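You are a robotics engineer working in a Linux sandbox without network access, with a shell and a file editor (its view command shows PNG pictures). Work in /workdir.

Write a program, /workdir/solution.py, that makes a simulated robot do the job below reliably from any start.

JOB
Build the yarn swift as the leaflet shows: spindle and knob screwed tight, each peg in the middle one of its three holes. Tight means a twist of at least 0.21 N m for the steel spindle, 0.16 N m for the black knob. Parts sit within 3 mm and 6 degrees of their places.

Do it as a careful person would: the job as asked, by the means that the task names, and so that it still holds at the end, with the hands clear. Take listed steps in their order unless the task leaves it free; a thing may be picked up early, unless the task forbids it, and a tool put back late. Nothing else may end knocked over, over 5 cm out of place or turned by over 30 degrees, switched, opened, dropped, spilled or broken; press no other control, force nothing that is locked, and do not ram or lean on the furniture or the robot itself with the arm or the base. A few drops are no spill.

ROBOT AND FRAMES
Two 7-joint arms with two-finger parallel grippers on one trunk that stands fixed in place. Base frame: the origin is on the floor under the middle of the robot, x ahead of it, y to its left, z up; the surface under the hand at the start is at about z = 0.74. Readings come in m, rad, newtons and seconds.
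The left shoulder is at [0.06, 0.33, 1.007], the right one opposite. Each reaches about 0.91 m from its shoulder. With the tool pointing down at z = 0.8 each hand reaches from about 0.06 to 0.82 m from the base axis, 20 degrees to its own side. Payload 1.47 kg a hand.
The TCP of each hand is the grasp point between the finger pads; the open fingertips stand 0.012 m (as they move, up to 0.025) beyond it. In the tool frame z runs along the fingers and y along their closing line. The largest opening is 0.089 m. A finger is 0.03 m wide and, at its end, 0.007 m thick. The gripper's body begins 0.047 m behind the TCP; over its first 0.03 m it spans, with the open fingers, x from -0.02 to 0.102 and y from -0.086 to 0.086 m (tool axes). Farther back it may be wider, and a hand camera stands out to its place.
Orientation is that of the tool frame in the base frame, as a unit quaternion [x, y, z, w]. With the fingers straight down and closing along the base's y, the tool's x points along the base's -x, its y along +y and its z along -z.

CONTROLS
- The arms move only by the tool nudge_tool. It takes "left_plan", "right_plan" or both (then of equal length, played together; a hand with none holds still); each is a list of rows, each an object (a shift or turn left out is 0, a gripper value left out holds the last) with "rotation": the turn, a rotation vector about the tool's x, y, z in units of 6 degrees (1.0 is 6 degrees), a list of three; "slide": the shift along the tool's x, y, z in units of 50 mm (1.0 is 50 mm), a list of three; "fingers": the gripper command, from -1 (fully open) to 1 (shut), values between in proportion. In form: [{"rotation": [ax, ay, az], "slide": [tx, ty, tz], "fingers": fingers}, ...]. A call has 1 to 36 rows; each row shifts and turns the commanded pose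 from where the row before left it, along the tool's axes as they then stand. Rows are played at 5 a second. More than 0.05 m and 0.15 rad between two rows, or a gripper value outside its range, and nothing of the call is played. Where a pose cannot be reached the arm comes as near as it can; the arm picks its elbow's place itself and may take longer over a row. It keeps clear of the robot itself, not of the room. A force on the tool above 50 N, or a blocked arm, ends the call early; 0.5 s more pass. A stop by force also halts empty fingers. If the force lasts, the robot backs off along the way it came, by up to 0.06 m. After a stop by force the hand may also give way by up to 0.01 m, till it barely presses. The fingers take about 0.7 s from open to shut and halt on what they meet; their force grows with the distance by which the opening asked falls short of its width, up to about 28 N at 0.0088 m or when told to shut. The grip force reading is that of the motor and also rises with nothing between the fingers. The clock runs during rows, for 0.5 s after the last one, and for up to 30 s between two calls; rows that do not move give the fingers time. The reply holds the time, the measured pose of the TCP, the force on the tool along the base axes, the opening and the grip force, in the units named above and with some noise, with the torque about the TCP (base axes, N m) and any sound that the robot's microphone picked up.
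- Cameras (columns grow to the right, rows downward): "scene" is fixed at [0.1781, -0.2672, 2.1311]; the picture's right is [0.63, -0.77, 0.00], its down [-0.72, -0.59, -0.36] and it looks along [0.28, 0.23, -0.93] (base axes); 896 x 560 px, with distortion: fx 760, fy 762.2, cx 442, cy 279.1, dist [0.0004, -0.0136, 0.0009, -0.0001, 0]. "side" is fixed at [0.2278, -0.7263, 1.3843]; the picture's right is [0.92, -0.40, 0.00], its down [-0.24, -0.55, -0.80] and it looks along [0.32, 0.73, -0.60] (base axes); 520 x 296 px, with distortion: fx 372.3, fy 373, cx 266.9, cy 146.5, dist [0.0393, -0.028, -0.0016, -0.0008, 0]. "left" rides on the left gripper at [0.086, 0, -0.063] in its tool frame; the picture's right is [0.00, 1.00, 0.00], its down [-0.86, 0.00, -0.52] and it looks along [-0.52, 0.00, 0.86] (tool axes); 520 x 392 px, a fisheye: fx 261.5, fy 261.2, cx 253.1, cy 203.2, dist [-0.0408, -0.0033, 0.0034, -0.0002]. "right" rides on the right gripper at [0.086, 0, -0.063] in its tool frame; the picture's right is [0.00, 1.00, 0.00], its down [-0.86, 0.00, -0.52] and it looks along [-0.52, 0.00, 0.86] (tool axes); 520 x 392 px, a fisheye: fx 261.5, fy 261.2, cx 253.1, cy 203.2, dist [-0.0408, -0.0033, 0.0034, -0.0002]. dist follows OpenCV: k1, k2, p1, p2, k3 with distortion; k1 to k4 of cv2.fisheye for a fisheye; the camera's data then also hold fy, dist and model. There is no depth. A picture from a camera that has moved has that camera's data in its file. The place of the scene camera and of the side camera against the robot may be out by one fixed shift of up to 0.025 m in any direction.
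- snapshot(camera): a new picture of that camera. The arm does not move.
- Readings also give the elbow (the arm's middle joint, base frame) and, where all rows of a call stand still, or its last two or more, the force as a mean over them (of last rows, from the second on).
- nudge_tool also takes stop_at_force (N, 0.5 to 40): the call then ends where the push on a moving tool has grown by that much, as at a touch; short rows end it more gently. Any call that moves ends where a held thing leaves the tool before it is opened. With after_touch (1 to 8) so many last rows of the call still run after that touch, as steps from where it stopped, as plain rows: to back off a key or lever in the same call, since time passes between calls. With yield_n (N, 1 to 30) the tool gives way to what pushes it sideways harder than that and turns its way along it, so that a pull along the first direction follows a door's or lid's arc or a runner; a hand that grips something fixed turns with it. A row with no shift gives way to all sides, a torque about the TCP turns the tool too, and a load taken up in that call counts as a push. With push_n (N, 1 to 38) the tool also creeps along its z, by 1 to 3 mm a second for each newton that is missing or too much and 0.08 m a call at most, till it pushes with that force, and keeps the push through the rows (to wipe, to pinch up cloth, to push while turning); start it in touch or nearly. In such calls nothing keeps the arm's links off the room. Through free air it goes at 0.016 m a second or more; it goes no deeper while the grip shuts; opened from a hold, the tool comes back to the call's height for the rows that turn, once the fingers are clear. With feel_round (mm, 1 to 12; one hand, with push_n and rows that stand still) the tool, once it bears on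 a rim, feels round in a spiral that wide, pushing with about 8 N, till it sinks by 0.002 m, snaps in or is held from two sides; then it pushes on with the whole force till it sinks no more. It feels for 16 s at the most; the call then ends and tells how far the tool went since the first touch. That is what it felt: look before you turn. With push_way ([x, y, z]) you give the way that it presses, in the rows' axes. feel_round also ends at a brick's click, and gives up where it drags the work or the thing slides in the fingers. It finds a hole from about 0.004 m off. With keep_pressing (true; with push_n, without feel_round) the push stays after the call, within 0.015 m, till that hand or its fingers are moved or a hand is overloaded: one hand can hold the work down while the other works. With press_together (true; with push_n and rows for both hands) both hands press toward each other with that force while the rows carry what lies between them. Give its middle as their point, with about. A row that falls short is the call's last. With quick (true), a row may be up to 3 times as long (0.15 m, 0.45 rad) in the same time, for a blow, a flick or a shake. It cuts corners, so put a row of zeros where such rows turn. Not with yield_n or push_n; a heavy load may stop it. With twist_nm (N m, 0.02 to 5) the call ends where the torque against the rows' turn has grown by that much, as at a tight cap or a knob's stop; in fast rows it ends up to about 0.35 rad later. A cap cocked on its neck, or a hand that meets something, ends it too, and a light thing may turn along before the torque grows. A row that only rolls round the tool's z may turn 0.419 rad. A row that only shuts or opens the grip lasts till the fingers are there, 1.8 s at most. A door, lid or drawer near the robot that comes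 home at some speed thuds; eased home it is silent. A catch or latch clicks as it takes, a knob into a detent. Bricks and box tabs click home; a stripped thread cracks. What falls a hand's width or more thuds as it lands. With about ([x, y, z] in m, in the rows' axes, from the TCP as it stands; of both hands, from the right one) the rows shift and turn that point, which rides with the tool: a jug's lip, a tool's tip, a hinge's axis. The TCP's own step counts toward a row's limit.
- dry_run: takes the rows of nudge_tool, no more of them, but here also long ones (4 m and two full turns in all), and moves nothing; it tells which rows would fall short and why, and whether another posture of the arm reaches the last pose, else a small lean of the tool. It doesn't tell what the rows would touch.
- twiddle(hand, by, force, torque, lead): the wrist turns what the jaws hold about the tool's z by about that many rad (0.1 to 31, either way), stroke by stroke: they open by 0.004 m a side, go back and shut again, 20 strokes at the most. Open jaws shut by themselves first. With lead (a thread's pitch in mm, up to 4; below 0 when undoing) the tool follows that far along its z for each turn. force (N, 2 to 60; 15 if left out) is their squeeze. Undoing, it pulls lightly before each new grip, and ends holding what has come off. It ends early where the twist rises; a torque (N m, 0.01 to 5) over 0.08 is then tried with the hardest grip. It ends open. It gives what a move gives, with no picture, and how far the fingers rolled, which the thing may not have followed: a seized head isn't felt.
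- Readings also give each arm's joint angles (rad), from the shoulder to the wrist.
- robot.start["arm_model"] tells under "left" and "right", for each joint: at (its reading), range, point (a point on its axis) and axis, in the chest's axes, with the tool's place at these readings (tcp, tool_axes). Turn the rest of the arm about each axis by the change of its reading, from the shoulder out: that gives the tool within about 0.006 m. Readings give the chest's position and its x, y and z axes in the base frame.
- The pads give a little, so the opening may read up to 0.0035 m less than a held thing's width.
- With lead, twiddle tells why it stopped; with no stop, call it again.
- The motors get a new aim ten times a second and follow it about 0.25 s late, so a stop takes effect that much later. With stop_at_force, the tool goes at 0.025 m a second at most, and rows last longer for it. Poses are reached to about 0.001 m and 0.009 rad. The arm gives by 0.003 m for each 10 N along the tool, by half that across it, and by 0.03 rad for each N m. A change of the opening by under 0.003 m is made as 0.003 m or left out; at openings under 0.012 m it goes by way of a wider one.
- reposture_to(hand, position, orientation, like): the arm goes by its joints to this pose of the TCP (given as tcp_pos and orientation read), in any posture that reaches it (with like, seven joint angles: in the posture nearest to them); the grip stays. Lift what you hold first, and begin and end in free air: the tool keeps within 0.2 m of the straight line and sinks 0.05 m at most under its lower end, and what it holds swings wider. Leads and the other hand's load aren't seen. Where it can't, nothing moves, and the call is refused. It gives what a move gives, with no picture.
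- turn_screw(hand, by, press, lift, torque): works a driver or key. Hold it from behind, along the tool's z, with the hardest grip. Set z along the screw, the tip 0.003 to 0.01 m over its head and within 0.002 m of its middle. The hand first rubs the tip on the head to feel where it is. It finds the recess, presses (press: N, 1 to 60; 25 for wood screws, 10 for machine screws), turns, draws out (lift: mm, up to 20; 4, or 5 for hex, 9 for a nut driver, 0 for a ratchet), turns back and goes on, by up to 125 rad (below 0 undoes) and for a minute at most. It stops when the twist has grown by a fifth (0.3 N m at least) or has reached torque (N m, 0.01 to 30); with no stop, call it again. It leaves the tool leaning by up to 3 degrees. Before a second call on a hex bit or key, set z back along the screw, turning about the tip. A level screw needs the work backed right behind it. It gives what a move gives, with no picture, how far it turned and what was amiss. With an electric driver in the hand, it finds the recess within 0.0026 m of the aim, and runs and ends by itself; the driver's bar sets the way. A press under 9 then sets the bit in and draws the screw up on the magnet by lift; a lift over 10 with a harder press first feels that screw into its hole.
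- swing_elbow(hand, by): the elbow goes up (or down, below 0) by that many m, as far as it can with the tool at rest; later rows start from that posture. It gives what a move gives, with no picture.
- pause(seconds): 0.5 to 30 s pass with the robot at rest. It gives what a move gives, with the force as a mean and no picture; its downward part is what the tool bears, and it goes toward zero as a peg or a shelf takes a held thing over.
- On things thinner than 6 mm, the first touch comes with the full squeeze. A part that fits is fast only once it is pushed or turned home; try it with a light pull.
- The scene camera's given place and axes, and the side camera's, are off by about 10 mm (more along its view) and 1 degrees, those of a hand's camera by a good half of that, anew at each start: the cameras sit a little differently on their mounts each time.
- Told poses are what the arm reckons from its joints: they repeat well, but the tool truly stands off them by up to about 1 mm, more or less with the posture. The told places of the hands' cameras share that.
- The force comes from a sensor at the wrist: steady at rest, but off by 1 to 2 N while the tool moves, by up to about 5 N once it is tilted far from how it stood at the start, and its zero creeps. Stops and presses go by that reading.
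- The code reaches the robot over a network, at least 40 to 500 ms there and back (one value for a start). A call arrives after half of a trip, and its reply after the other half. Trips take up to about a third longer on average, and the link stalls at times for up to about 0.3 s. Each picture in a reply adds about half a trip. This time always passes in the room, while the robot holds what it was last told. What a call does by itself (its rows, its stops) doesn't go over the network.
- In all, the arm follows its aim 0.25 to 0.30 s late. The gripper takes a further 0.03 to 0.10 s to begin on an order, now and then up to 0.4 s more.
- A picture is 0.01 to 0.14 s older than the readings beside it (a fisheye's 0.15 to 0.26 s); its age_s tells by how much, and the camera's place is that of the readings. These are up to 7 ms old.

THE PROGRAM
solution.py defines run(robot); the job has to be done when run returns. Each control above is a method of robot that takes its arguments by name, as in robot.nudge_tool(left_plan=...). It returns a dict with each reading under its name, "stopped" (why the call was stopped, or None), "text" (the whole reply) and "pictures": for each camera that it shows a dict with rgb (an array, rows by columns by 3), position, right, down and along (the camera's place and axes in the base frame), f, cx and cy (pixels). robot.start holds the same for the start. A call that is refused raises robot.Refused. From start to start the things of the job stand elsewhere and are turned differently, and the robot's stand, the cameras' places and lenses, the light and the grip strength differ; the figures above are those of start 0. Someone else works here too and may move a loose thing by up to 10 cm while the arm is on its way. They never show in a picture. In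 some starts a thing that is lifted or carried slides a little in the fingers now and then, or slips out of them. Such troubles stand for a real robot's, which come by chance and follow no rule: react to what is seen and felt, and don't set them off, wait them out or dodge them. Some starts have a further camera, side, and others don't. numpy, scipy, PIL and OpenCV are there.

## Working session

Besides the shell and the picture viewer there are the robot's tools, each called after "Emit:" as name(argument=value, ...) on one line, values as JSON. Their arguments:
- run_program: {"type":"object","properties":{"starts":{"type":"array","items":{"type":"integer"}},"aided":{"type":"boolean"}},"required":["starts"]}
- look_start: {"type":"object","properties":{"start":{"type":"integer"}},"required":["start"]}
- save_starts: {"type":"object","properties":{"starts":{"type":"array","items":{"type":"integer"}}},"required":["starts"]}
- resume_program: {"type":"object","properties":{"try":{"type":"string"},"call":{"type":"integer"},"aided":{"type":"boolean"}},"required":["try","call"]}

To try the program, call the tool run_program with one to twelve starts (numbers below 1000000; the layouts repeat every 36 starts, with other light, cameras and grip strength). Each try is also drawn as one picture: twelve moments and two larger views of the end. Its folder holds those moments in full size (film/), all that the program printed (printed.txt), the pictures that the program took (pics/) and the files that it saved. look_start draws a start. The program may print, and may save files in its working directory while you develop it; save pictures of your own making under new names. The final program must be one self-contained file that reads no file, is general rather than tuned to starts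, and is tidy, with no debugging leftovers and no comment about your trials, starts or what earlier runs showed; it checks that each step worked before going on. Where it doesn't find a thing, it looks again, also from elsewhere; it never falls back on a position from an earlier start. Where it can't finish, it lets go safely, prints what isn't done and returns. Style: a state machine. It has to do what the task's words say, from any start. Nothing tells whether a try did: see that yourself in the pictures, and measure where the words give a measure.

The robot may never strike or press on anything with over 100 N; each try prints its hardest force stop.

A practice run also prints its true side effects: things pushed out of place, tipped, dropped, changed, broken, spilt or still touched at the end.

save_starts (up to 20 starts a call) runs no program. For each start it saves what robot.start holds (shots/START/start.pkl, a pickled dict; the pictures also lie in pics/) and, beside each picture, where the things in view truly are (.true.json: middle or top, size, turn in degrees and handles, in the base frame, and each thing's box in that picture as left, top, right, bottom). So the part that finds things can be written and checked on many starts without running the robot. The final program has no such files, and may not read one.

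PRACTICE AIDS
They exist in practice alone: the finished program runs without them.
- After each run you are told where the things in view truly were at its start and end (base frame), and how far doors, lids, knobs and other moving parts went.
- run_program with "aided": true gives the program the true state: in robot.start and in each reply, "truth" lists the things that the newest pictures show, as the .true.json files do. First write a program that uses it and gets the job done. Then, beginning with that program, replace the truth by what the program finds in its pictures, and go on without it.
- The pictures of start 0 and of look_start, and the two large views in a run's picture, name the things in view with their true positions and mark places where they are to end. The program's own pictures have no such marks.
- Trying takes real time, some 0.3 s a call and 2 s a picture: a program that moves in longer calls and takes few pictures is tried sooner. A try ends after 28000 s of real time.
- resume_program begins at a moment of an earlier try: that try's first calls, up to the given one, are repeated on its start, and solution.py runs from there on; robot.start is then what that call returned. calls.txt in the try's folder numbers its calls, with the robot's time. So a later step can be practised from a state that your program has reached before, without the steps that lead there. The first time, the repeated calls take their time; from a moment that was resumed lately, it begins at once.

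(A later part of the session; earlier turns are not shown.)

```bash
cd /workdir && ls && wc -l src/*.py && cat src/a_*.py
```

```text
dev
pics
runs
shots
solution.py
src
start0
tmp
  311 src/a_geometry.py
  488 src/b_vision.py
  175 src/c_arms.py
  293 src/d_plan.py
  177 src/e_scene.py
  301 src/f_skills.py
  281 src/g_machine.py
 2026 total
"""Builds the yarn swift: feet, spindle, spacer, rings, arms, knob and pegs, in the leaflet's order.

The hand cameras are calibrated on the parts themselves and every part is located by fitting its
outline. Grasps and paths are checked against a model of the table top. A state machine runs the
steps; each step looks before it grips, checks its result, and is taken up again after a mishap.
"""
import itertools
from collections import Counter
from dataclasses import dataclass
from enum import Enum, auto
from functools import cached_property, lru_cache

import cv2
import numpy as np
from scipy.spatial import cKDTree
from scipy.spatial.transform import Rotation

MM = 0.001
DEG = np.pi / 180
TABLE = 0.740
UP = np.array([0.0, 0.0, 1.0])
HANDS = ("left", "right")
SIDE = {"left": 1.0, "right": -1.0}
OTHER = {"left": "right", "right": "left"}
WIDEST = 0.0888
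PITCH = 1.25 * MM


# ---------------------------------------------------------------------------------------------
# Poses (4 x 4 matrices)
# ---------------------------------------------------------------------------------------------

def pose(rotation=None, place=(0, 0, 0)):
    result = np.eye(4)
    if rotation is not None:
        result[:3, :3] = rotation
    result[:3, 3] = place
    return result


def shift(x=0.0, y=0.0, z=0.0):
    return pose(place=(x, y, z))


def turn(x=0.0, y=0.0, z=0.0):
    """The pose that turns by the rotation vector (x, y, z)."""
    return pose(cv2.Rodrigues(np.array([x, y, z], float))[0])


def inverse(a):
    return pose(a[:3, :3].T, -a[:3, :3].T @ a[:3, 3])


def apply(a, points):
    return np.asarray(points, float) @ a[:3, :3].T + a[:3, 3]


def moved(a, step):
    """The pose shifted along the base axes."""
    return pose(a[:3, :3], a[:3, 3] + step)


def turned_about(a, centre, angle):
    """The pose turned about the upright line through centre."""
    return shift(*centre) @ turn(z=angle) @ shift(*-np.asarray(centre)) @ a


def rotation_between(a, b):
    """The rotation vector from pose a to pose b, in the axes of a."""
    return Rotation.from_matrix(a[:3, :3].T @ b[:3, :3]).as_rotvec()


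def norm(v):
    return np.linalg.norm(v, axis=-1)


def unit(v):
    return v / (norm(v)[..., None] + 1e-12)


def level(angle):
    return np.array([np.cos(angle), np.sin(angle), 0.0])


def bearing(v):
    return np.arctan2(v[1], v[0])


def wrap(angle, period=2 * np.pi):
    return (angle + period / 2) % period - period / 2


def lean(a):
    """The angle between the pose's z axis and the vertical."""
    return np.arccos(np.clip(a[2, 2], -1, 1))


def pointing_down(heading, tilt=0.0):
    """A tool pose whose camera looks along heading, its fingers tilted that way by tilt."""
    return turn(z=heading) @ turn(y=np.pi - tilt)


# ---------------------------------------------------------------------------------------------
# Shapes
# ---------------------------------------------------------------------------------------------

class Shape:
    """A union of boxes (x0, x1, y0, y1, z0, z1) and drums about z (radius, z0, z1), given in mm.

    Holes (x, y, z, radius, facing) are rims on faces that look up (1) or down (-1) along z.
    """

    def __init__(self, material, boxes=(), drums=(), holes=(), spacing=4.0):
        self.material = material
        self.boxes = np.array(boxes, float).reshape(-1, 3, 2) * MM
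        self.drums = np.array(drums, float).reshape(-1, 3) * MM
        self.holes = np.array(holes, float).reshape(-1, 5) * [MM, MM, MM, MM, 1]
        self.spacing = spacing * MM
        self.hulls = [np.array(list(itertools.product(*box))) for box in self.boxes]
        self.hulls += [np.vstack([self.circle(r, z, 16)[0] for z in ends]) for r, *ends in self.drums]
        self.corners = np.vstack(self.hulls)
        self.middle = (self.corners.min(0) + self.corners.max(0)) / 2
        self.radius = norm(self.corners - self.middle).max()

    @staticmethod
    def circle(radius, z, count):
        """Points on a circle about the z axis, and their tangents."""
        a = (np.arange(count) + 0.5) * 2 * np.pi / count
        return (np.c_[radius * np.cos(a), radius * np.sin(a), np.full(count, z)],
                np.c_[-np.sin(a), np.cos(a), np.zeros(count)])

    def steps(self, low, high, margin=0.0):
        return np.linspace(low + margin, high - margin, int((high - low) / self.spacing) + 2)

    @cached_property
    def skin(self):
        """Points all over the surface."""
        points = [np.array(np.meshgrid(*[self.steps(*span) for span in box])).reshape(3, -1).T
                  for box in self.boxes]
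        points += [self.circle(radius, z, 20)[0] for r, *ends in self.drums
                   for z in self.steps(*ends) for radius in (r, r / 2)]
        points = np.vstack(points)
        return points[self.distance(points) > -0.2 * MM]

    @cached_property
    def edges(self):
        """Points on the sharp edges, their tangents, and which way a hole's rim faces (else 0)."""
        found = []
        for box, axis in itertools.product(self.boxes, range(3)):
            spans = [self.steps(*span, 1.5 * MM) if k == axis else span for k, span in enumerate(box)]
            points = np.array(np.meshgrid(*spans)).reshape(3, -1).T
            found.append((points, np.tile(np.eye(3)[axis], (len(points), 1)), 0))
        for radius, *ends in self.drums:
            found += [(*self.circle(radius, z, int(8 + radius / (0.6 * MM))), 0) for z in ends]
        for x, y, z, radius, facing in self.holes:
            points, tangents = self.circle(radius, z, 16)
            found.append((points + [x, y, 0], tangents, facing))
        return (np.vstack([f[0] for f in found]), np.vstack([f[1] for f in found]),
                np.concatenate([np.full(len(f[0]), f[2]) for f in found]))

    def flanks(self, eye):
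        """Points on the lines where the drums turn away from an eye."""
        points = [np.zeros((0, 3))]
        for radius, *ends in self.drums:
            if norm(eye[:2]) > 1.05 * radius:
                for side in (-1, 1):
                    rim = radius * level(bearing(eye) + side * np.arccos(radius / norm(eye[:2])))
                    points.append(rim + np.outer(self.steps(*ends, 1.0 * MM), UP))
        return np.vstack(points)

    def distance(self, points):
        """The signed distance of each point from the shape."""
        best = np.full(len(points), np.inf)
        excess = [np.abs(points - box.mean(1)) - np.diff(box).T / 2 for box in self.boxes]
        excess += [np.c_[norm(points[:, :2]) - r, np.abs(points[:, 2] - (a + b) / 2) - (b - a) / 2]
                   for r, a, b in self.drums]
        for e in excess:
            best = np.minimum(best, norm(np.maximum(e, 0)) + np.minimum(e.max(1), 0))
        return best

    def cast(self, eye, rays):
        """How far along each ray the shape is hit; infinity for a miss."""
        rays = np.where(np.abs(rays) < 1e-9, 1e-9, rays)
        spans = []
        for box in self.boxes:
            a, b = (box[:, 0] - eye) / rays, (box[:, 1] - eye) / rays
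            spans.append((np.minimum(a, b).max(1), np.maximum(a, b).min(1)))
        for radius, low, high in self.drums:
            flat = (rays[:, :2] ** 2).sum(1)
            centre = -(rays[:, :2] @ eye[:2]) / flat
            square = centre ** 2 - (eye[:2] @ eye[:2] - radius ** 2) / flat
            half = np.where(square > 0, np.sqrt(np.abs(square)), -1.0)
            a, b = (low - eye[2]) / rays[:, 2], (high - eye[2]) / rays[:, 2]
            spans.append((np.maximum(centre - half, np.minimum(a, b)),
                          np.minimum(centre + half, np.maximum(a, b))))
        return np.min([np.where((near < far) & (near > 0), near, np.inf) for near, far in spans], 0)


def bar(material, length, width, height, notch_up, hole_places, hole_radius):
    """A bar with a half-lap notch in its middle."""
    x, y, gap = length / 2, width / 2, width / 2 + 0.5
    bridge = (0, height / 2) if notch_up else (height / 2, height)
    holes = [(0, 0, bridge[1], hole_radius, 1), (0, 0, bridge[0], hole_radius, -1)]
    for place, side in itertools.product(hole_places, (-1, 1)):
        holes += [(side * place, 0, height, hole_radius, 1), (side * place, 0, 0, hole_radius, -1)]
    return Shape(material, holes=holes, spacing=5.0, boxes=[
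        (-x, -gap, -y, y, 0, height), (gap, x, -y, y, 0, height), (-gap, gap, -y, y, *bridge)])


def chamfered(radius, low, high):
    return [(radius, low + 1.3, high - 1.3), (radius - 1.3, low, high)]


def sleeve(material, radius, height, bore):
    return Shape(material, drums=chamfered(radius, 0, height), holes=[(0, 0, height, bore, 1), (0, 0, 0, bore, -1)])


# Each part's origin is the middle of its underside as it sits in the finished swift.
SHAPES = {
    "beech foot": bar("beech", 200, 38, 26, True, (), 4.35),
    "walnut foot": bar("walnut", 200, 38, 26, False, (), 4.35),
    "beech arm": bar("beech", 330, 28, 18, True, (70, 110, 150), 4.2),
    "walnut arm": bar("walnut", 330, 28, 18, False, (70, 110, 150), 4.2),
    "spacer": sleeve("walnut", 13.6, 26, 4.3),
    "ring": sleeve("brass", 13.2, 8, 4.6),
    "spindle": Shape("steel", drums=[(3.8, 0, 21), *chamfered(14.6, 21, 37), (4, 37, 107), (3.2, 107, 108)], spacing=3.0),
    "knob": Shape("black", drums=[(10, 0, 6), (14.6, 6, 20)]),
    "peg": Shape("beech", drums=[(3.9, 0, 15), (7, 15, 86), (8.2, 86, 90.5), (5.8, 90.5, 93.5)]),
    "block": Shape("beech", boxes=[(-82.5, 82.5, -47.5, 47.5, 0, 26)], holes=[(55, 0, 26, 4.55, 1)], spacing=5.0),
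    "leaflet": Shape("paper", boxes=[(0, 3, -210, 210, 0, 282)], spacing=5.5),
}
LEAFLET_LEAN = 20 * DEG
PEG_SOCKETS = [np.array([x, y, 11]) * MM for x in (-50, 0) for y in (-25, 25)]
PEG_RADIUS = 110 * MM
FINGERTIPS = Shape("black", spacing=1.5, boxes=[
    (-x, x, *sorted((side * inner, side * outer)), -22, tip) for side in (-1, 1)
    for x, inner, outer, tip in ((14.2, 44.4, 46.4, 10.8), (15, 46.4, 52, 10.7))])


def fingertip(opening):
    """How far the fingertips stand beyond the TCP; the fingers swing on links."""
    return np.sqrt(0.055 ** 2 - (0.035465 - (WIDEST - opening) / 2) ** 2) - 0.030039


@lru_cache(maxsize=None)
def gripper_shape(opening_mm):
    half, tip = opening_mm / 2, fingertip(opening_mm * MM) / MM
    boxes = [(-20, 30, -48, 48, -77, -47), (-38, 40, -48, 48, -150, -77), (-58, -33, -22, 22, -122, -78),
             (73, 110, -18, 18, -100, -62), (30, 85, -12, 12, -125, -85)]
    for side in (-1, 1):
        for x, inner, outer, low, high in ((15, 0, 7, tip - 12, tip), (15, 0, 12, tip - 45, tip - 12),
                                           (17, 0, 25, tip - 64, tip - 42), (18, 5, 42, -88, tip - 64)):
            boxes.append((-x, x, *sorted((side * (half + inner), side * (half + outer))), low, high))
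    return Shape("black", boxes=boxes, drums=[(48, -270, -150)], spacing=10.0)


def gripper(opening):
    """The gripper with its camera and the wrist, in the tool frame."""
    return gripper_shape(int(round(min(max(opening, 0.0), WIDEST) / MM)))


@dataclass(eq=False)
class Body:
    """A shape at a pose. A part's kind is its key in SHAPES."""
    kind: str
    shape: Shape
    pose: np.ndarray

    @property
    def place(self):
        return self.pose[:3, 3]

    @property
    def middle(self):
        return apply(self.pose, self.shape.middle)

    def at(self, new_pose):
        return Body(self.kind, self.shape, new_pose)

    def skin(self):
        return apply(self.pose, self.shape.skin)

    def distance(self, points):
        return self.shape.distance(apply(inverse(self.pose), points))

    def cast(self, eye, rays):
        return self.shape.cast(apply(inverse(self.pose), eye), rays @ self.pose[:3, :3])


def part(kind, part_pose):
    return Body(kind, SHAPES[kind], part_pose)


def resting(kind, attitude):
    """The pose of a part that lies in that attitude, its middle over the origin, on z = 0."""
    shape = SHAPES[kind]
    middle = apply(attitude, shape.middle)
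    return shift(-middle[0], -middle[1], -apply(attitude, shape.corners)[:, 2].min()) @ attitude


# The ways in which each part can lie; the first is the usual one.
BAR_ATTITUDES = [np.eye(4), turn(x=np.pi), turn(x=np.pi / 2)]
ATTITUDES = {kind: BAR_ATTITUDES for kind in SHAPES if kind.endswith(("foot", "arm"))}
ATTITUDES.update({
    "spacer": [np.eye(4), turn(y=np.pi / 2)],
    "ring": [np.eye(4), turn(y=np.pi / 2)],
    "knob": [np.eye(4), turn(y=np.pi), turn(y=np.pi / 2)],
    "spindle": [turn(y=98.5 * DEG), np.eye(4)],
    "peg": [turn(y=88.8 * DEG)],
    "block": [np.eye(4)],
})
```

```bash
cd /workdir && cat src/b_*.py
```

```text
# ---------------------------------------------------------------------------------------------
# Pictures
# ---------------------------------------------------------------------------------------------

WARM = ("beech", "walnut", "brass")


def ramp(value, low, high):
    return np.clip((value - low) / (high - low), 0, 1).astype(np.float32)


def sample(image, pixels):
    pixels = np.asarray(pixels, np.float32)
    return cv2.remap(image, pixels[..., 0], pixels[..., 1], cv2.INTER_LINEAR, borderMode=cv2.BORDER_REPLICATE)


def told_mount(picture, tool_pose):
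    """The camera's pose in the tool frame, as the robot tells it."""
    axes = Rotation.from_matrix(np.c_[picture["right"], picture["down"], picture["along"]]).as_matrix()
    return inverse(tool_pose) @ pose(axes, picture["position"])


class View:
    """A hand camera's picture, with the grippers as they stood when it was taken."""

    def __init__(self, picture, hand, mount, grippers):
        self.hand, self.grippers = hand, grippers
        self.tool = grippers[HANDS.index(hand)].pose
        self.pose = self.tool @ mount
        self.focal = np.array([picture["f"], picture.get("fy", picture["f"])])
        self.centre = np.array([picture["cx"], picture["cy"]])
        self.lens = np.r_[picture["dist"][3::-1], 1.0]
        self.rgb = cv2.GaussianBlur(np.asarray(picture["rgb"], np.float32), (0, 0), 0.6)
        self.size = np.array(self.rgb.shape[1::-1])
        self.classify()

    @property
    def eye(self):
        return self.pose[:3, 3]

    def pixels(self, points, camera=None):
        q = apply(inverse(self.pose if camera is None else camera), points)
        off_axis = norm(q[..., :2]) + 1e-12
        angle = np.arctan2(off_axis, q[..., 2])
        return q[..., :2] * (angle * np.polyval(self.lens, angle ** 2) / off_axis)[..., None] * self.focal + self.centre

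    def rays(self, pixels):
        q = (pixels - self.centre) / self.focal
        reach = angle = norm(q) + 1e-12
        for _ in range(6):
            angle = reach / np.polyval(self.lens, angle ** 2)
        local = np.concatenate([q * (np.sin(angle) / reach)[..., None], np.cos(angle)[..., None]], -1)
        return local @ self.pose[:3, :3].T

    def shows(self, pixels, margin=4):
        inside = ((pixels > margin) & (pixels < self.size - 1 - margin)).all(-1)
        return inside & (norm((pixels - self.centre) / self.focal) < 0.98)

    @cached_property
    def grain(self):
        """The strength of the edge at each pixel, times the cosine and sine of twice its direction."""
        down, right = np.gradient(np.log(cv2.GaussianBlur(self.rgb, (0, 0), 0.7) + 8), axis=(0, 1))
        strength = (right ** 2 + down ** 2).sum(2) + 0.04 ** 2
        return np.dstack([(right ** 2 - down ** 2).sum(2), 2 * (right * down).sum(2)]) * (self.open / strength)[..., None]

    def classify(self):
        """Sorts the pixels into materials by their tint against the table's."""
        logs = np.log(cv2.GaussianBlur(self.rgb, (0, 0), 0.7) + 4)
        orange, red = logs[..., 0] - logs[..., 2], logs[..., 0] - logs[..., 1]
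        rows, columns = np.mgrid[2:self.size[1]:4, 2:self.size[0]:4]
        grid = np.stack([columns, rows], -1)
        rays = self.rays(grid)
        hidden = np.any([np.isfinite(body.cast(self.eye, rays.reshape(-1, 3))) for body in self.grippers], 0)
        hidden = cv2.dilate(hidden.reshape(rows.shape).astype(np.uint8), np.ones((5, 5)))
        self.open = 1 - cv2.resize(hidden.astype(np.float32), tuple(self.size))
        spots = self.eye + rays * ((TABLE - self.eye[2]) / np.minimum(rays[..., 2], -0.01))[..., None]
        table = (self.shows(grid) & (hidden == 0) & (orange[rows, columns] < 0.42)
                 & (np.abs(spots[..., 0] - 0.53) < 0.25) & (np.abs(spots[..., 1]) < 0.36))
        tints = [np.median(t[rows, columns][table]) for t in (orange, red)] if table.sum() > 300 else (0.12, 0.02)
        orange, red = orange - tints[0], red - tints[1]
        self.warmth = self.rgb[..., 0] - np.float32(np.exp(tints[0] + 0.05)) * self.rgb[..., 2]
        warm = ramp(orange, 0.28, 0.45)
        walnut = ramp(red - 0.10 - 0.37 * orange, -0.02, 0.02)
        brass = ramp(0.30 * orange - red, -0.03, 0.03)
        self.light = logs[..., 1]
        self.materials = {"warm": warm, "walnut": warm * walnut, "brass": warm * brass,
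                          "beech": warm * (1 - walnut) * (1 - brass),
                          "coloured": np.maximum(warm, ramp(np.maximum(np.abs(red), -orange), 0.25, 0.4))}


# ---------------------------------------------------------------------------------------------
# Fitting a part's outline to pictures
# ---------------------------------------------------------------------------------------------

@dataclass
class Trace:
    """Points of a part's outline in one view, and where the picture has its edges beside them."""
    view: View
    points: np.ndarray
    outward: np.ndarray
    normals: np.ndarray
    edges: np.ndarray
    found: np.ndarray

    def misses(self, part_pose, camera=None):
        """How many pixels each point lies outside of its edge."""
        return (self.view.pixels(apply(part_pose, self.points), camera) * self.normals).sum(1) - self.edges


def outline(view, body, others):
    """The part's visible outline and hole rims.

    Gives the points and their outward directions in the part's frame, the same in the picture,
    and which of them have shade beyond them.
    """
    shape, eye = body.shape, apply(inverse(body.pose), view.eye)
    points, tangents, facing = shape.edges
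    flanks = shape.flanks(eye)
    points, tangents = np.vstack([points, flanks]), np.vstack([tangents, np.tile(UP, (len(flanks), 1))])
    facing = np.r_[facing, np.zeros(len(flanks))]
    depth, rays = norm(points - eye), unit(points - eye)
    across = unit(np.cross(rays, tangents))
    ahead, behind = (shape.cast(eye, rays + side * 2e-4 * across) for side in (1, -1))
    rim = (facing * rays[:, 2] < -0.3) & (ahead > depth - 0.5 * MM)
    keep = rim | ((facing == 0) & (np.isfinite(ahead) != np.isfinite(behind)))
    sign = np.where(rim, np.sign((across * np.cross(UP, tangents)).sum(1)), np.where(np.isfinite(ahead), -1, 1))
    shaded = rim
    if shape.material == "walnut" and len(shape.boxes):
        # Dark side faces merge with their shadows, so the top face's border is used as well.
        up, half = np.rint(body.pose[2, :3]), np.ptp(shape.corners, axis=0) / 2
        from_top = points - shape.middle - up * half
        crease = ~keep & (np.abs(from_top @ up) < 0.1 * MM) & (np.abs(from_top) > half - 0.1 * MM).any(1)
        keep, shaded, sign = keep | crease, rim | crease, np.where(crease, np.sign((across * from_top).sum(1)), sign)
    points, rim, shaded, depth, outward = (a[keep] for a in (points, rim, shaded, depth, across * sign[:, None]))
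    rays, across = rays[keep] @ body.pose[:3, :3].T, outward @ body.pose[:3, :3].T
    pixels = view.pixels(view.eye + rays)
    along = unit(view.pixels(view.eye + rays + 1e-3 * np.cross(across, rays)) - pixels)
    normals = along[:, ::-1] * [1, -1]
    normals *= np.sign(((view.pixels(view.eye + rays + 1e-3 * across) - pixels) * normals).sum(1))[:, None]

    keep = view.shows(pixels)
    inner, outer = unit(rays - 0.008 * across), unit(rays + 0.012 * across)
    for other in others + (view.grippers if body.kind != "fingertips" else []):
        towards = other.middle - view.eye
        if other is body or not keep.any() or norm(np.cross(rays[keep], towards)).min() > other.shape.radius + 0.01:
            continue
        beside = other.cast(view.eye, outer)
        keep &= np.minimum(other.cast(view.eye, inner), beside) > depth
        alike = {shape.material, other.shape.material}
        if alike <= set(WARM) or alike == {"black"}:
            keep &= rim | np.isinf(beside)
    return points[keep], outward[keep], pixels[keep], normals[keep], shaded[keep]


def trace(view, body, others, reach):
    """Looks for the part's edges within reach pixels of where they should be."""
    points, outward, pixels, normals, shaded = outline(view, body, others)
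    if len(points) < 6:
        return None
    offsets = np.arange(-reach - 2.5, reach + 2.51, 0.5)
    spots = pixels[:, None] + normals[:, None] * offsets[:, None]
    rgb = sample(view.rgb, spots)

    def fall(profile):
        return profile[:, :-4] - profile[:, 4:]

    if body.shape.material in WARM:
        warmth = sample(view.warmth, spots)
        rough = np.maximum(shaded[:, None] * fall(np.log(rgb[..., 0] + 20)) / 0.2, fall(warmth / (rgb[..., 0] + 30)) / 0.08)
        fine = fall(warmth)
    elif body.shape.material == "black":
        rough, fine = -fall(np.log(rgb[..., 0] + 8)) / 0.09, -fall(rgb[..., 0])
    else:
        rough = fine = np.abs(fall(np.log(rgb + 8))).max(-1) / 0.06
    offsets = offsets[2:-2]
    peak = (rough[:, 3:-3] >= rough[:, 2:-4]) & (rough[:, 3:-3] >= rough[:, 4:-2])
    merit = np.minimum(rough[:, 3:-3], 2.0) * peak * np.exp(-0.5 * (offsets[3:-3] / reach) ** 2)
    best = merit.argmax(1) + 3
    rows = np.arange(len(best))
    window = best[:, None] + np.arange(-3, 4)
    mass = fine[rows[:, None], window]
    mass = np.maximum(mass - 0.5 * mass.max(1, keepdims=True), 0) + 1e-9
    where = (mass * offsets[window]).sum(1) / mass.sum(1)
    found = (rough[rows, best] > 1) & (merit.max(1) > 0)
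    return Trace(view, points, outward, normals, (pixels * normals).sum(1) + where, found)


def solve(errors, traces, spread, tolerance, x):
    """A robust least-squares step from x. errors(x): the traces' errors; spread: x's prior about zero."""
    weights = np.concatenate([t.found * min(1.0, 30 / max(t.found.sum(), 1)) / 0.4 ** 2 for t in traces])
    start = errors(x)
    slopes = np.array([(errors(x + 1e-3 * step) - start) / 1e-3 for step in np.diag(spread)]).T
    step = np.zeros(len(x))
    for scale in tolerance * np.array([4, 2, 1, 1, 1]):
        weighed = slopes.T * weights / (1 + ((start + slopes @ step) / scale) ** 2) ** 2
        step = -np.linalg.solve(weighed @ slopes + np.eye(len(x)), weighed @ start + x / spread)
    return x + step * spread


@dataclass
class Match:
    """A fitted part. share: how much of its outline the pictures bear out, in the worst direction."""
    body: Body
    share: float
    count: int
    shown: int

    def __bool__(self):
        return bool(self.share > (0.42 if self.body.shape.material in ("steel", "paper") else 0.5) and self.count >= 12)


def judge(body, views, others, riders=()):
    agree, weights = [np.zeros(0)], [np.zeros((0, 3))]
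    for each, view in itertools.product([body, *riders], views):
        slack = np.clip(0.9 * MM * view.focal[0] / norm(each.middle - view.eye), 1.0, 1.7)
        if t := trace(view, each, others, round(3 * slack)):
            agree.append(t.found * ramp(np.abs(t.misses(each.pose)) / slack, 2.2, 1.0))
            weights.append((t.outward @ each.pose[:3, :3].T @ body.pose[:3, :3]) ** 2)
    agree, weights = np.concatenate(agree), np.vstack(weights)
    shares = (agree @ weights + 4 * agree.sum() / max(len(agree), 1)) / (weights.sum(0) + 4)
    return Match(body, shares.min(), int(agree.sum()), len(agree))


def fit(body, views, others, spread, axes=None, reaches=(8, 5, 3, 3), riders=()):
    """Fits a part, and riders that are joined to it, to the views.

    spread: how far it may shift (mm) along, and turn (degrees) about, each of the axes.
    """
    spread = np.r_[np.array(spread) * [MM, MM, MM, DEG, DEG, DEG], 0.5] + 1e-7
    frame, group = pose(axes, body.middle), [body, *riders]
    others = [other for other in others if other not in group]

    def change(y):
        return frame @ shift(*y[:3]) @ turn(*y[3:6]) @ inverse(frame)

    def errors(y):
        move = change(y)
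        return np.concatenate([t.misses(move @ each.pose) + y[6] for each, t in traces])

    x = np.zeros(7)
    for reach in (*reaches, None):
        now = [each.at(change(x) @ each.pose) for each in group]
        traces = [(each, t) for each, placed in zip(group, now) for view in views
                  if reach and (t := trace(view, placed, others + now, reach))]
        if not traces:
            return judge(now[0], views, others + now, now[1:])
        x = solve(errors, [t for _, t in traces], spread, 0.25 * reach, x)


LYING = (15, 15, 0, 0, 0, 8)


# ---------------------------------------------------------------------------------------------
# Searching the table
# ---------------------------------------------------------------------------------------------

CELL = 2 * MM
WHOLE_TABLE = np.array([[0.15, -0.62], [1.0, 0.62]])


class Plan:
    """The views laid onto a level plane, as maps whose rows run along x and columns along y."""

    def __init__(self, views, bounds, height, known):
        self.origin = np.maximum(bounds[0], WHOLE_TABLE[0])
        counts = np.maximum(np.ceil((np.minimum(bounds[1], WHOLE_TABLE[1]) - self.origin) / CELL), 2).astype(int)
        self.spots = np.dstack([*(np.mgrid[:counts[0], :counts[1]] * CELL + self.origin[:, None, None]),
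                                np.full(counts, height)])
        self.layers = []
        for view in views:
            pixels = view.pixels(self.spots)
            steep = (view.eye[2] - height) / norm(self.spots - view.eye)
            weight = (view.shows(pixels) * sample(view.open, pixels) * ramp(steep, 0.4, 1.0) ** 2).astype(np.float32)
            taken = np.zeros(counts, np.uint8)
            for body in known:
                for hull in body.shape.hulls:
                    corners = apply(body.pose, hull)
                    stretch = (view.eye[2] - height) / np.maximum(view.eye[2] - corners[:, 2:], 0.01)
                    cells = ((view.eye + (corners - view.eye) * stretch)[:, :2] - self.origin) / CELL
                    cv2.fillConvexPoly(taken, cv2.convexHull(np.rint(cells[:, ::-1]).astype(np.int32)), 1)
            if weight.any():
                self.layers.append((view, pixels, weight, 1 - cv2.dilate(taken, np.ones((3, 3)))))

    def evidence(self, material):
        """From 0 to 1, how much each cell looks like the material and belongs to no known part."""
        total, weights = (np.zeros(self.spots.shape[:2], np.float32) for _ in range(2))
        for view, pixels, weight, free in self.layers:
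            if material in view.materials:
                looks = sample(view.materials[material], pixels)
            else:
                light = sample(view.light, pixels)
                looks = 1 - cv2.dilate(sample(view.materials["coloured"], pixels), np.ones((3, 3)))
                if material == "black":
                    looks *= ramp(cv2.morphologyEx(light, cv2.MORPH_BLACKHAT, np.ones((25, 25))), 0.08, 0.35)
                elif material == "steel":
                    closed, opened = (cv2.morphologyEx(light, op, np.ones((7, 7))) for op in (cv2.MORPH_CLOSE, cv2.MORPH_OPEN))
                    looks *= ramp(closed - opened, 0.06, 0.4)
                else:
                    looks *= ramp(np.roll(light, -2, 0) - np.roll(light, 2, 0), 0.08, 0.3)
            total += weight * looks * free
            weights += weight * (0.15 + 0.85 * free)
        return total / (weights + 0.02)


def stencil(body):
    """A filter that rewards the body's footprint and marks down the band around it."""
    half = int(body.shape.radius / CELL) + 7
    inside = np.zeros((2 * half + 1, 2 * half + 1), np.uint8)
    for hull in body.shape.hulls:
        cells = apply(body.pose, hull)[:, 1::-1] / CELL + half
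        cv2.fillConvexPoly(inside, cv2.convexHull(np.rint(cells * 16).astype(np.int32)), 1, shift=4)
    away = cv2.distanceTransform(1 - inside, cv2.DIST_L2, 3)
    band = (away > 2) & (away <= 6)
    return (inside / inside.sum() - 0.7 * band / band.sum()).astype(np.float32)


def headings(kind, attitude):
    """The turns about the vertical that make a part in this attitude look different."""
    shape = SHAPES[kind]
    if len(shape.drums) and abs(attitude[2, 2]) > 0.99:
        return [0.0]
    both_ways = kind in ("spindle", "peg", "knob", "block")
    return np.arange(0, 360 if both_ways else 180, 4 if shape.radius > 0.07 else 12) * DEG


def candidates(kind, attitude, views, known, bounds, floor, most):
    """The likeliest poses for a part that lies in this attitude on a surface at height floor."""
    lying = part(kind, resting(kind, attitude))
    top = apply(lying.pose, lying.shape.corners)[:, 2].max()
    plan = Plan(views, bounds, floor + (0.03 if top > 0.05 else 0.45 * top if kind == "spindle" else 0.8 * top), known)
    evidence = plan.evidence(lying.shape.material)
    best, yaw = np.zeros_like(evidence), np.zeros_like(evidence)
    for angle in headings(kind, attitude):
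        merit = cv2.filter2D(evidence, -1, stencil(lying.at(turn(z=angle) @ lying.pose)), borderType=cv2.BORDER_CONSTANT)
        yaw[merit > best] = angle
        best = np.maximum(best, merit)
    found = []
    while len(found) < most and best.max() > 0.15:
        row, column = np.unravel_index(best.argmax(), best.shape)
        found.append(shift(*plan.spots[row, column, :2], floor) @ turn(z=yaw[row, column]) @ lying.pose)
        cv2.circle(best, (int(column), int(row)), 10, 0, -1)
    return found


def search_clutter(views, known):
    """Points over whatever coloured thing is on the table and is none of the known ones."""
    plan = Plan(views, WHOLE_TABLE, TABLE + 0.02, known)
    cells = cv2.morphologyEx((plan.evidence("coloured") > 0.5).astype(np.uint8), cv2.MORPH_OPEN, np.ones((7, 7)))
    return plan.spots[cells > 0] + 0.04 * UP


def sweep(body, views, reach):
    """The body shifted, within reach, to where its outline lies best along edges, and how well."""
    steps = np.arange(-reach, reach + MM, CELL)
    steps = np.array(np.meshgrid(steps, steps, [0.0])).reshape(3, -1).T
    merit = np.zeros(len(steps))
    for view in views:
        points, _, _, normals, _ = (a[::2] for a in outline(view, body, []))
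        if len(points):
            grain = sample(view.grain, view.pixels(apply(body.pose, points) + steps[:, None]))
            merit += (grain * np.c_[normals[:, 0] ** 2 - normals[:, 1] ** 2, 2 * normals.prod(1)]).sum((1, 2))
    return merit.max(), body.at(moved(body.pose, steps[merit.argmax()]))


def best_swept(guesses, views, reach, most):
    swept = sorted((sweep(guess, views, reach) for guess in guesses), key=lambda result: -result[0])
    return [body for _, body in swept[:most]]


def nearest(views, place, count):
    """The views that show the place from closest by."""
    showing = [view for view in views if view.shows(view.pixels(place), 15)]
    return sorted(showing, key=lambda view: norm(view.eye - place))[:count]


def around(place, reach):
    return np.array([place[:2] - reach, place[:2] + reach])


def best_of(matches, known):
    matches = [m for m in matches if m and all(overlap(m.body, other) < 4 * MM for other in known)]
    return max(matches, key=lambda m: m.share * m.count ** 0.25).body if matches else None


def search(kind, attitudes, views, known, bounds=WHOLE_TABLE, floor=TABLE, most=3):
    """The best fitting part of this kind that is not among the known ones, or None."""
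    guesses = [part(kind, guess) for attitude in attitudes
               for guess in candidates(kind, attitude, views, known, bounds, floor, most)]
    if kind not in ("spindle", "peg"):
        return best_of([fit(guess, views, known, LYING) for guess in guesses], known)
    matches = []
    for guess in guesses:
        turns = [guess.at(turned_about(guess.pose, guess.middle, (end + angle) * DEG))
                 for end in (0, 180) for angle in range(-15, 16, 5)]
        matches += [fit(body, views, known, LYING, reaches=(4, 3, 3))
                    for body in best_swept(turns, nearest(views, guess.middle, 3), 16 * MM, 2)]
    return best_of(matches, known)


def search_spindle_at(block, views, known):
    """The spindle where it stands with its collar on the block or lies beside it, or None."""
    guesses = [part("spindle", block.pose @ shift(x * MM, y * MM, 5 * MM)) for x in range(-80, 81, 40) for y in (-40, 0, 40)]
    guesses = best_swept(guesses, nearest(views, block.middle, 3), 22 * MM, 4)
    matches = [fit(guess, views, known, (6, 6, 0.5, 3, 3, 0), reaches=(5, 4, 3, 3)) for guess in guesses]
    lying = search("spindle", ATTITUDES["spindle"][:1], views, known, around(block.place, 0.22))
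    return best_of(matches + ([judge(lying, views, known)] if lying else []), known)


def search_leaflet(views, known):
    """The leaflet, found by its long bright lower edge at the back of the table, or None."""
    plan = Plan(views, WHOLE_TABLE, TABLE, known)
    evidence = plan.evidence("paper")
    guesses = []
    for angle in np.arange(-20, 21) * DEG:
        line = np.zeros((221, 221), np.float32)
        end = np.rint(105 * level(angle)[:2] * [1, -1]).astype(int)
        cv2.line(line, (110 - end).tolist(), (110 + end).tolist(), 1.0, 2)
        merit = cv2.filter2D(evidence, -1, line / line.sum(), borderType=cv2.BORDER_CONSTANT)
        merit[plan.spots[..., 0] < 0.6] = 0
        spot = plan.spots[np.unravel_index(merit.argmax(), merit.shape)]
        guesses.append((merit.max(), shift(*spot) @ turn(z=angle) @ turn(y=LEAFLET_LEAN)))
    guess = max(guesses, key=lambda g: g[0])[1]
    matches = [fit(part("leaflet", guess @ shift(y=aside)), views, known, LYING) for aside in (0, -0.02, 0.02)]
    best = max(matches, key=lambda m: m.count)
    return best.body if best else None


def search_block(views, known, bounds=WHOLE_TABLE):
    """The peg block, its spare hole toward its x, or None."""
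    block = search("block", ATTITUDES["block"], views, known, bounds, most=2)
    if block is None:
        return None
    both = [block, block.at(block.pose @ turn(z=np.pi))]
    spots = np.vstack([apply(body.pose, body.shape.holes[:, :3]) for body in both])
    lights = [sample(view.light, view.pixels(spots)[None])[0] for view in views
              if view.shows(view.pixels(spots)).all() and sample(view.open, view.pixels(spots)[None]).all()]
    return both[np.mean(lights, 0).argmin()] if lights else None


def overlap(body, other):
    """How deep two bodies reach into each other; below zero, the gap between them."""
    gap = norm(body.middle - other.middle) - body.shape.radius - other.shape.radius
    return -gap if gap > 0.03 else -other.distance(body.skin()).min()


def calibrate(views, bars, told):
    """Corrects the told mounts of both cameras by views of lying bars and of the open fingertips.

    The views and the bars are moved to suit.
    """
    spread = np.r_[np.tile([5 * MM, 5 * MM, 12 * MM] + [0.7 * DEG] * 3, 2), np.tile([0.02, 0.02, 0.1], len(bars)), 0.3]
    first = [body.pose for body in bars]

    def unpack(y):
        return ({hand: told[hand] @ shift(*step[:3]) @ turn(*step[3:]) for hand, step in zip(HANDS, y[:12].reshape(2, 6))},
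                [shift(*step[:2]) @ turned_about(start, start[:3, 3], step[2])
                 for start, step in zip(first, y[12:-1].reshape(-1, 3))])

    def errors(y):
        mounts, poses = unpack(y)
        return np.concatenate([t.misses(t.view.tool, t.view.tool @ mounts[t.view.hand]) if k is None else
                               t.misses(poses[k], t.view.tool @ mounts[t.view.hand]) + y[-1] for k, t in traces])

    x = np.zeros(len(spread))
    for reach in (14, 12, 9, 6, 5, 4, 3, 3, None):
        mounts, poses = unpack(x)
        for view in views:
            view.pose = view.tool @ mounts[view.hand]
        for body, new_pose in zip(bars, poses):
            body.pose = new_pose
        if reach:
            traces = [(k, trace(view, body, bars, reach)) for k, body in enumerate(bars) for view in views]
            if reach <= 6:
                traces += [(None, trace_fingertips(view, reach + 2)) for view in views]
            traces = [(k, t) for k, t in traces if t]
            x = solve(errors, [t for _, t in traces], spread, 0.25 * reach, x)
    return mounts


def trace_fingertips(view, reach):
    """The edges of the camera's own fingertips, fully open."""
    t = trace(view, Body("fingertips", FINGERTIPS, view.tool), [], reach)
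    if t:
        x, y, z = t.points.T
        t.found &= (z > 1 * MM) | ((np.abs(y) < 45 * MM) & (x < 0) & (z > -18 * MM))
    return t
```

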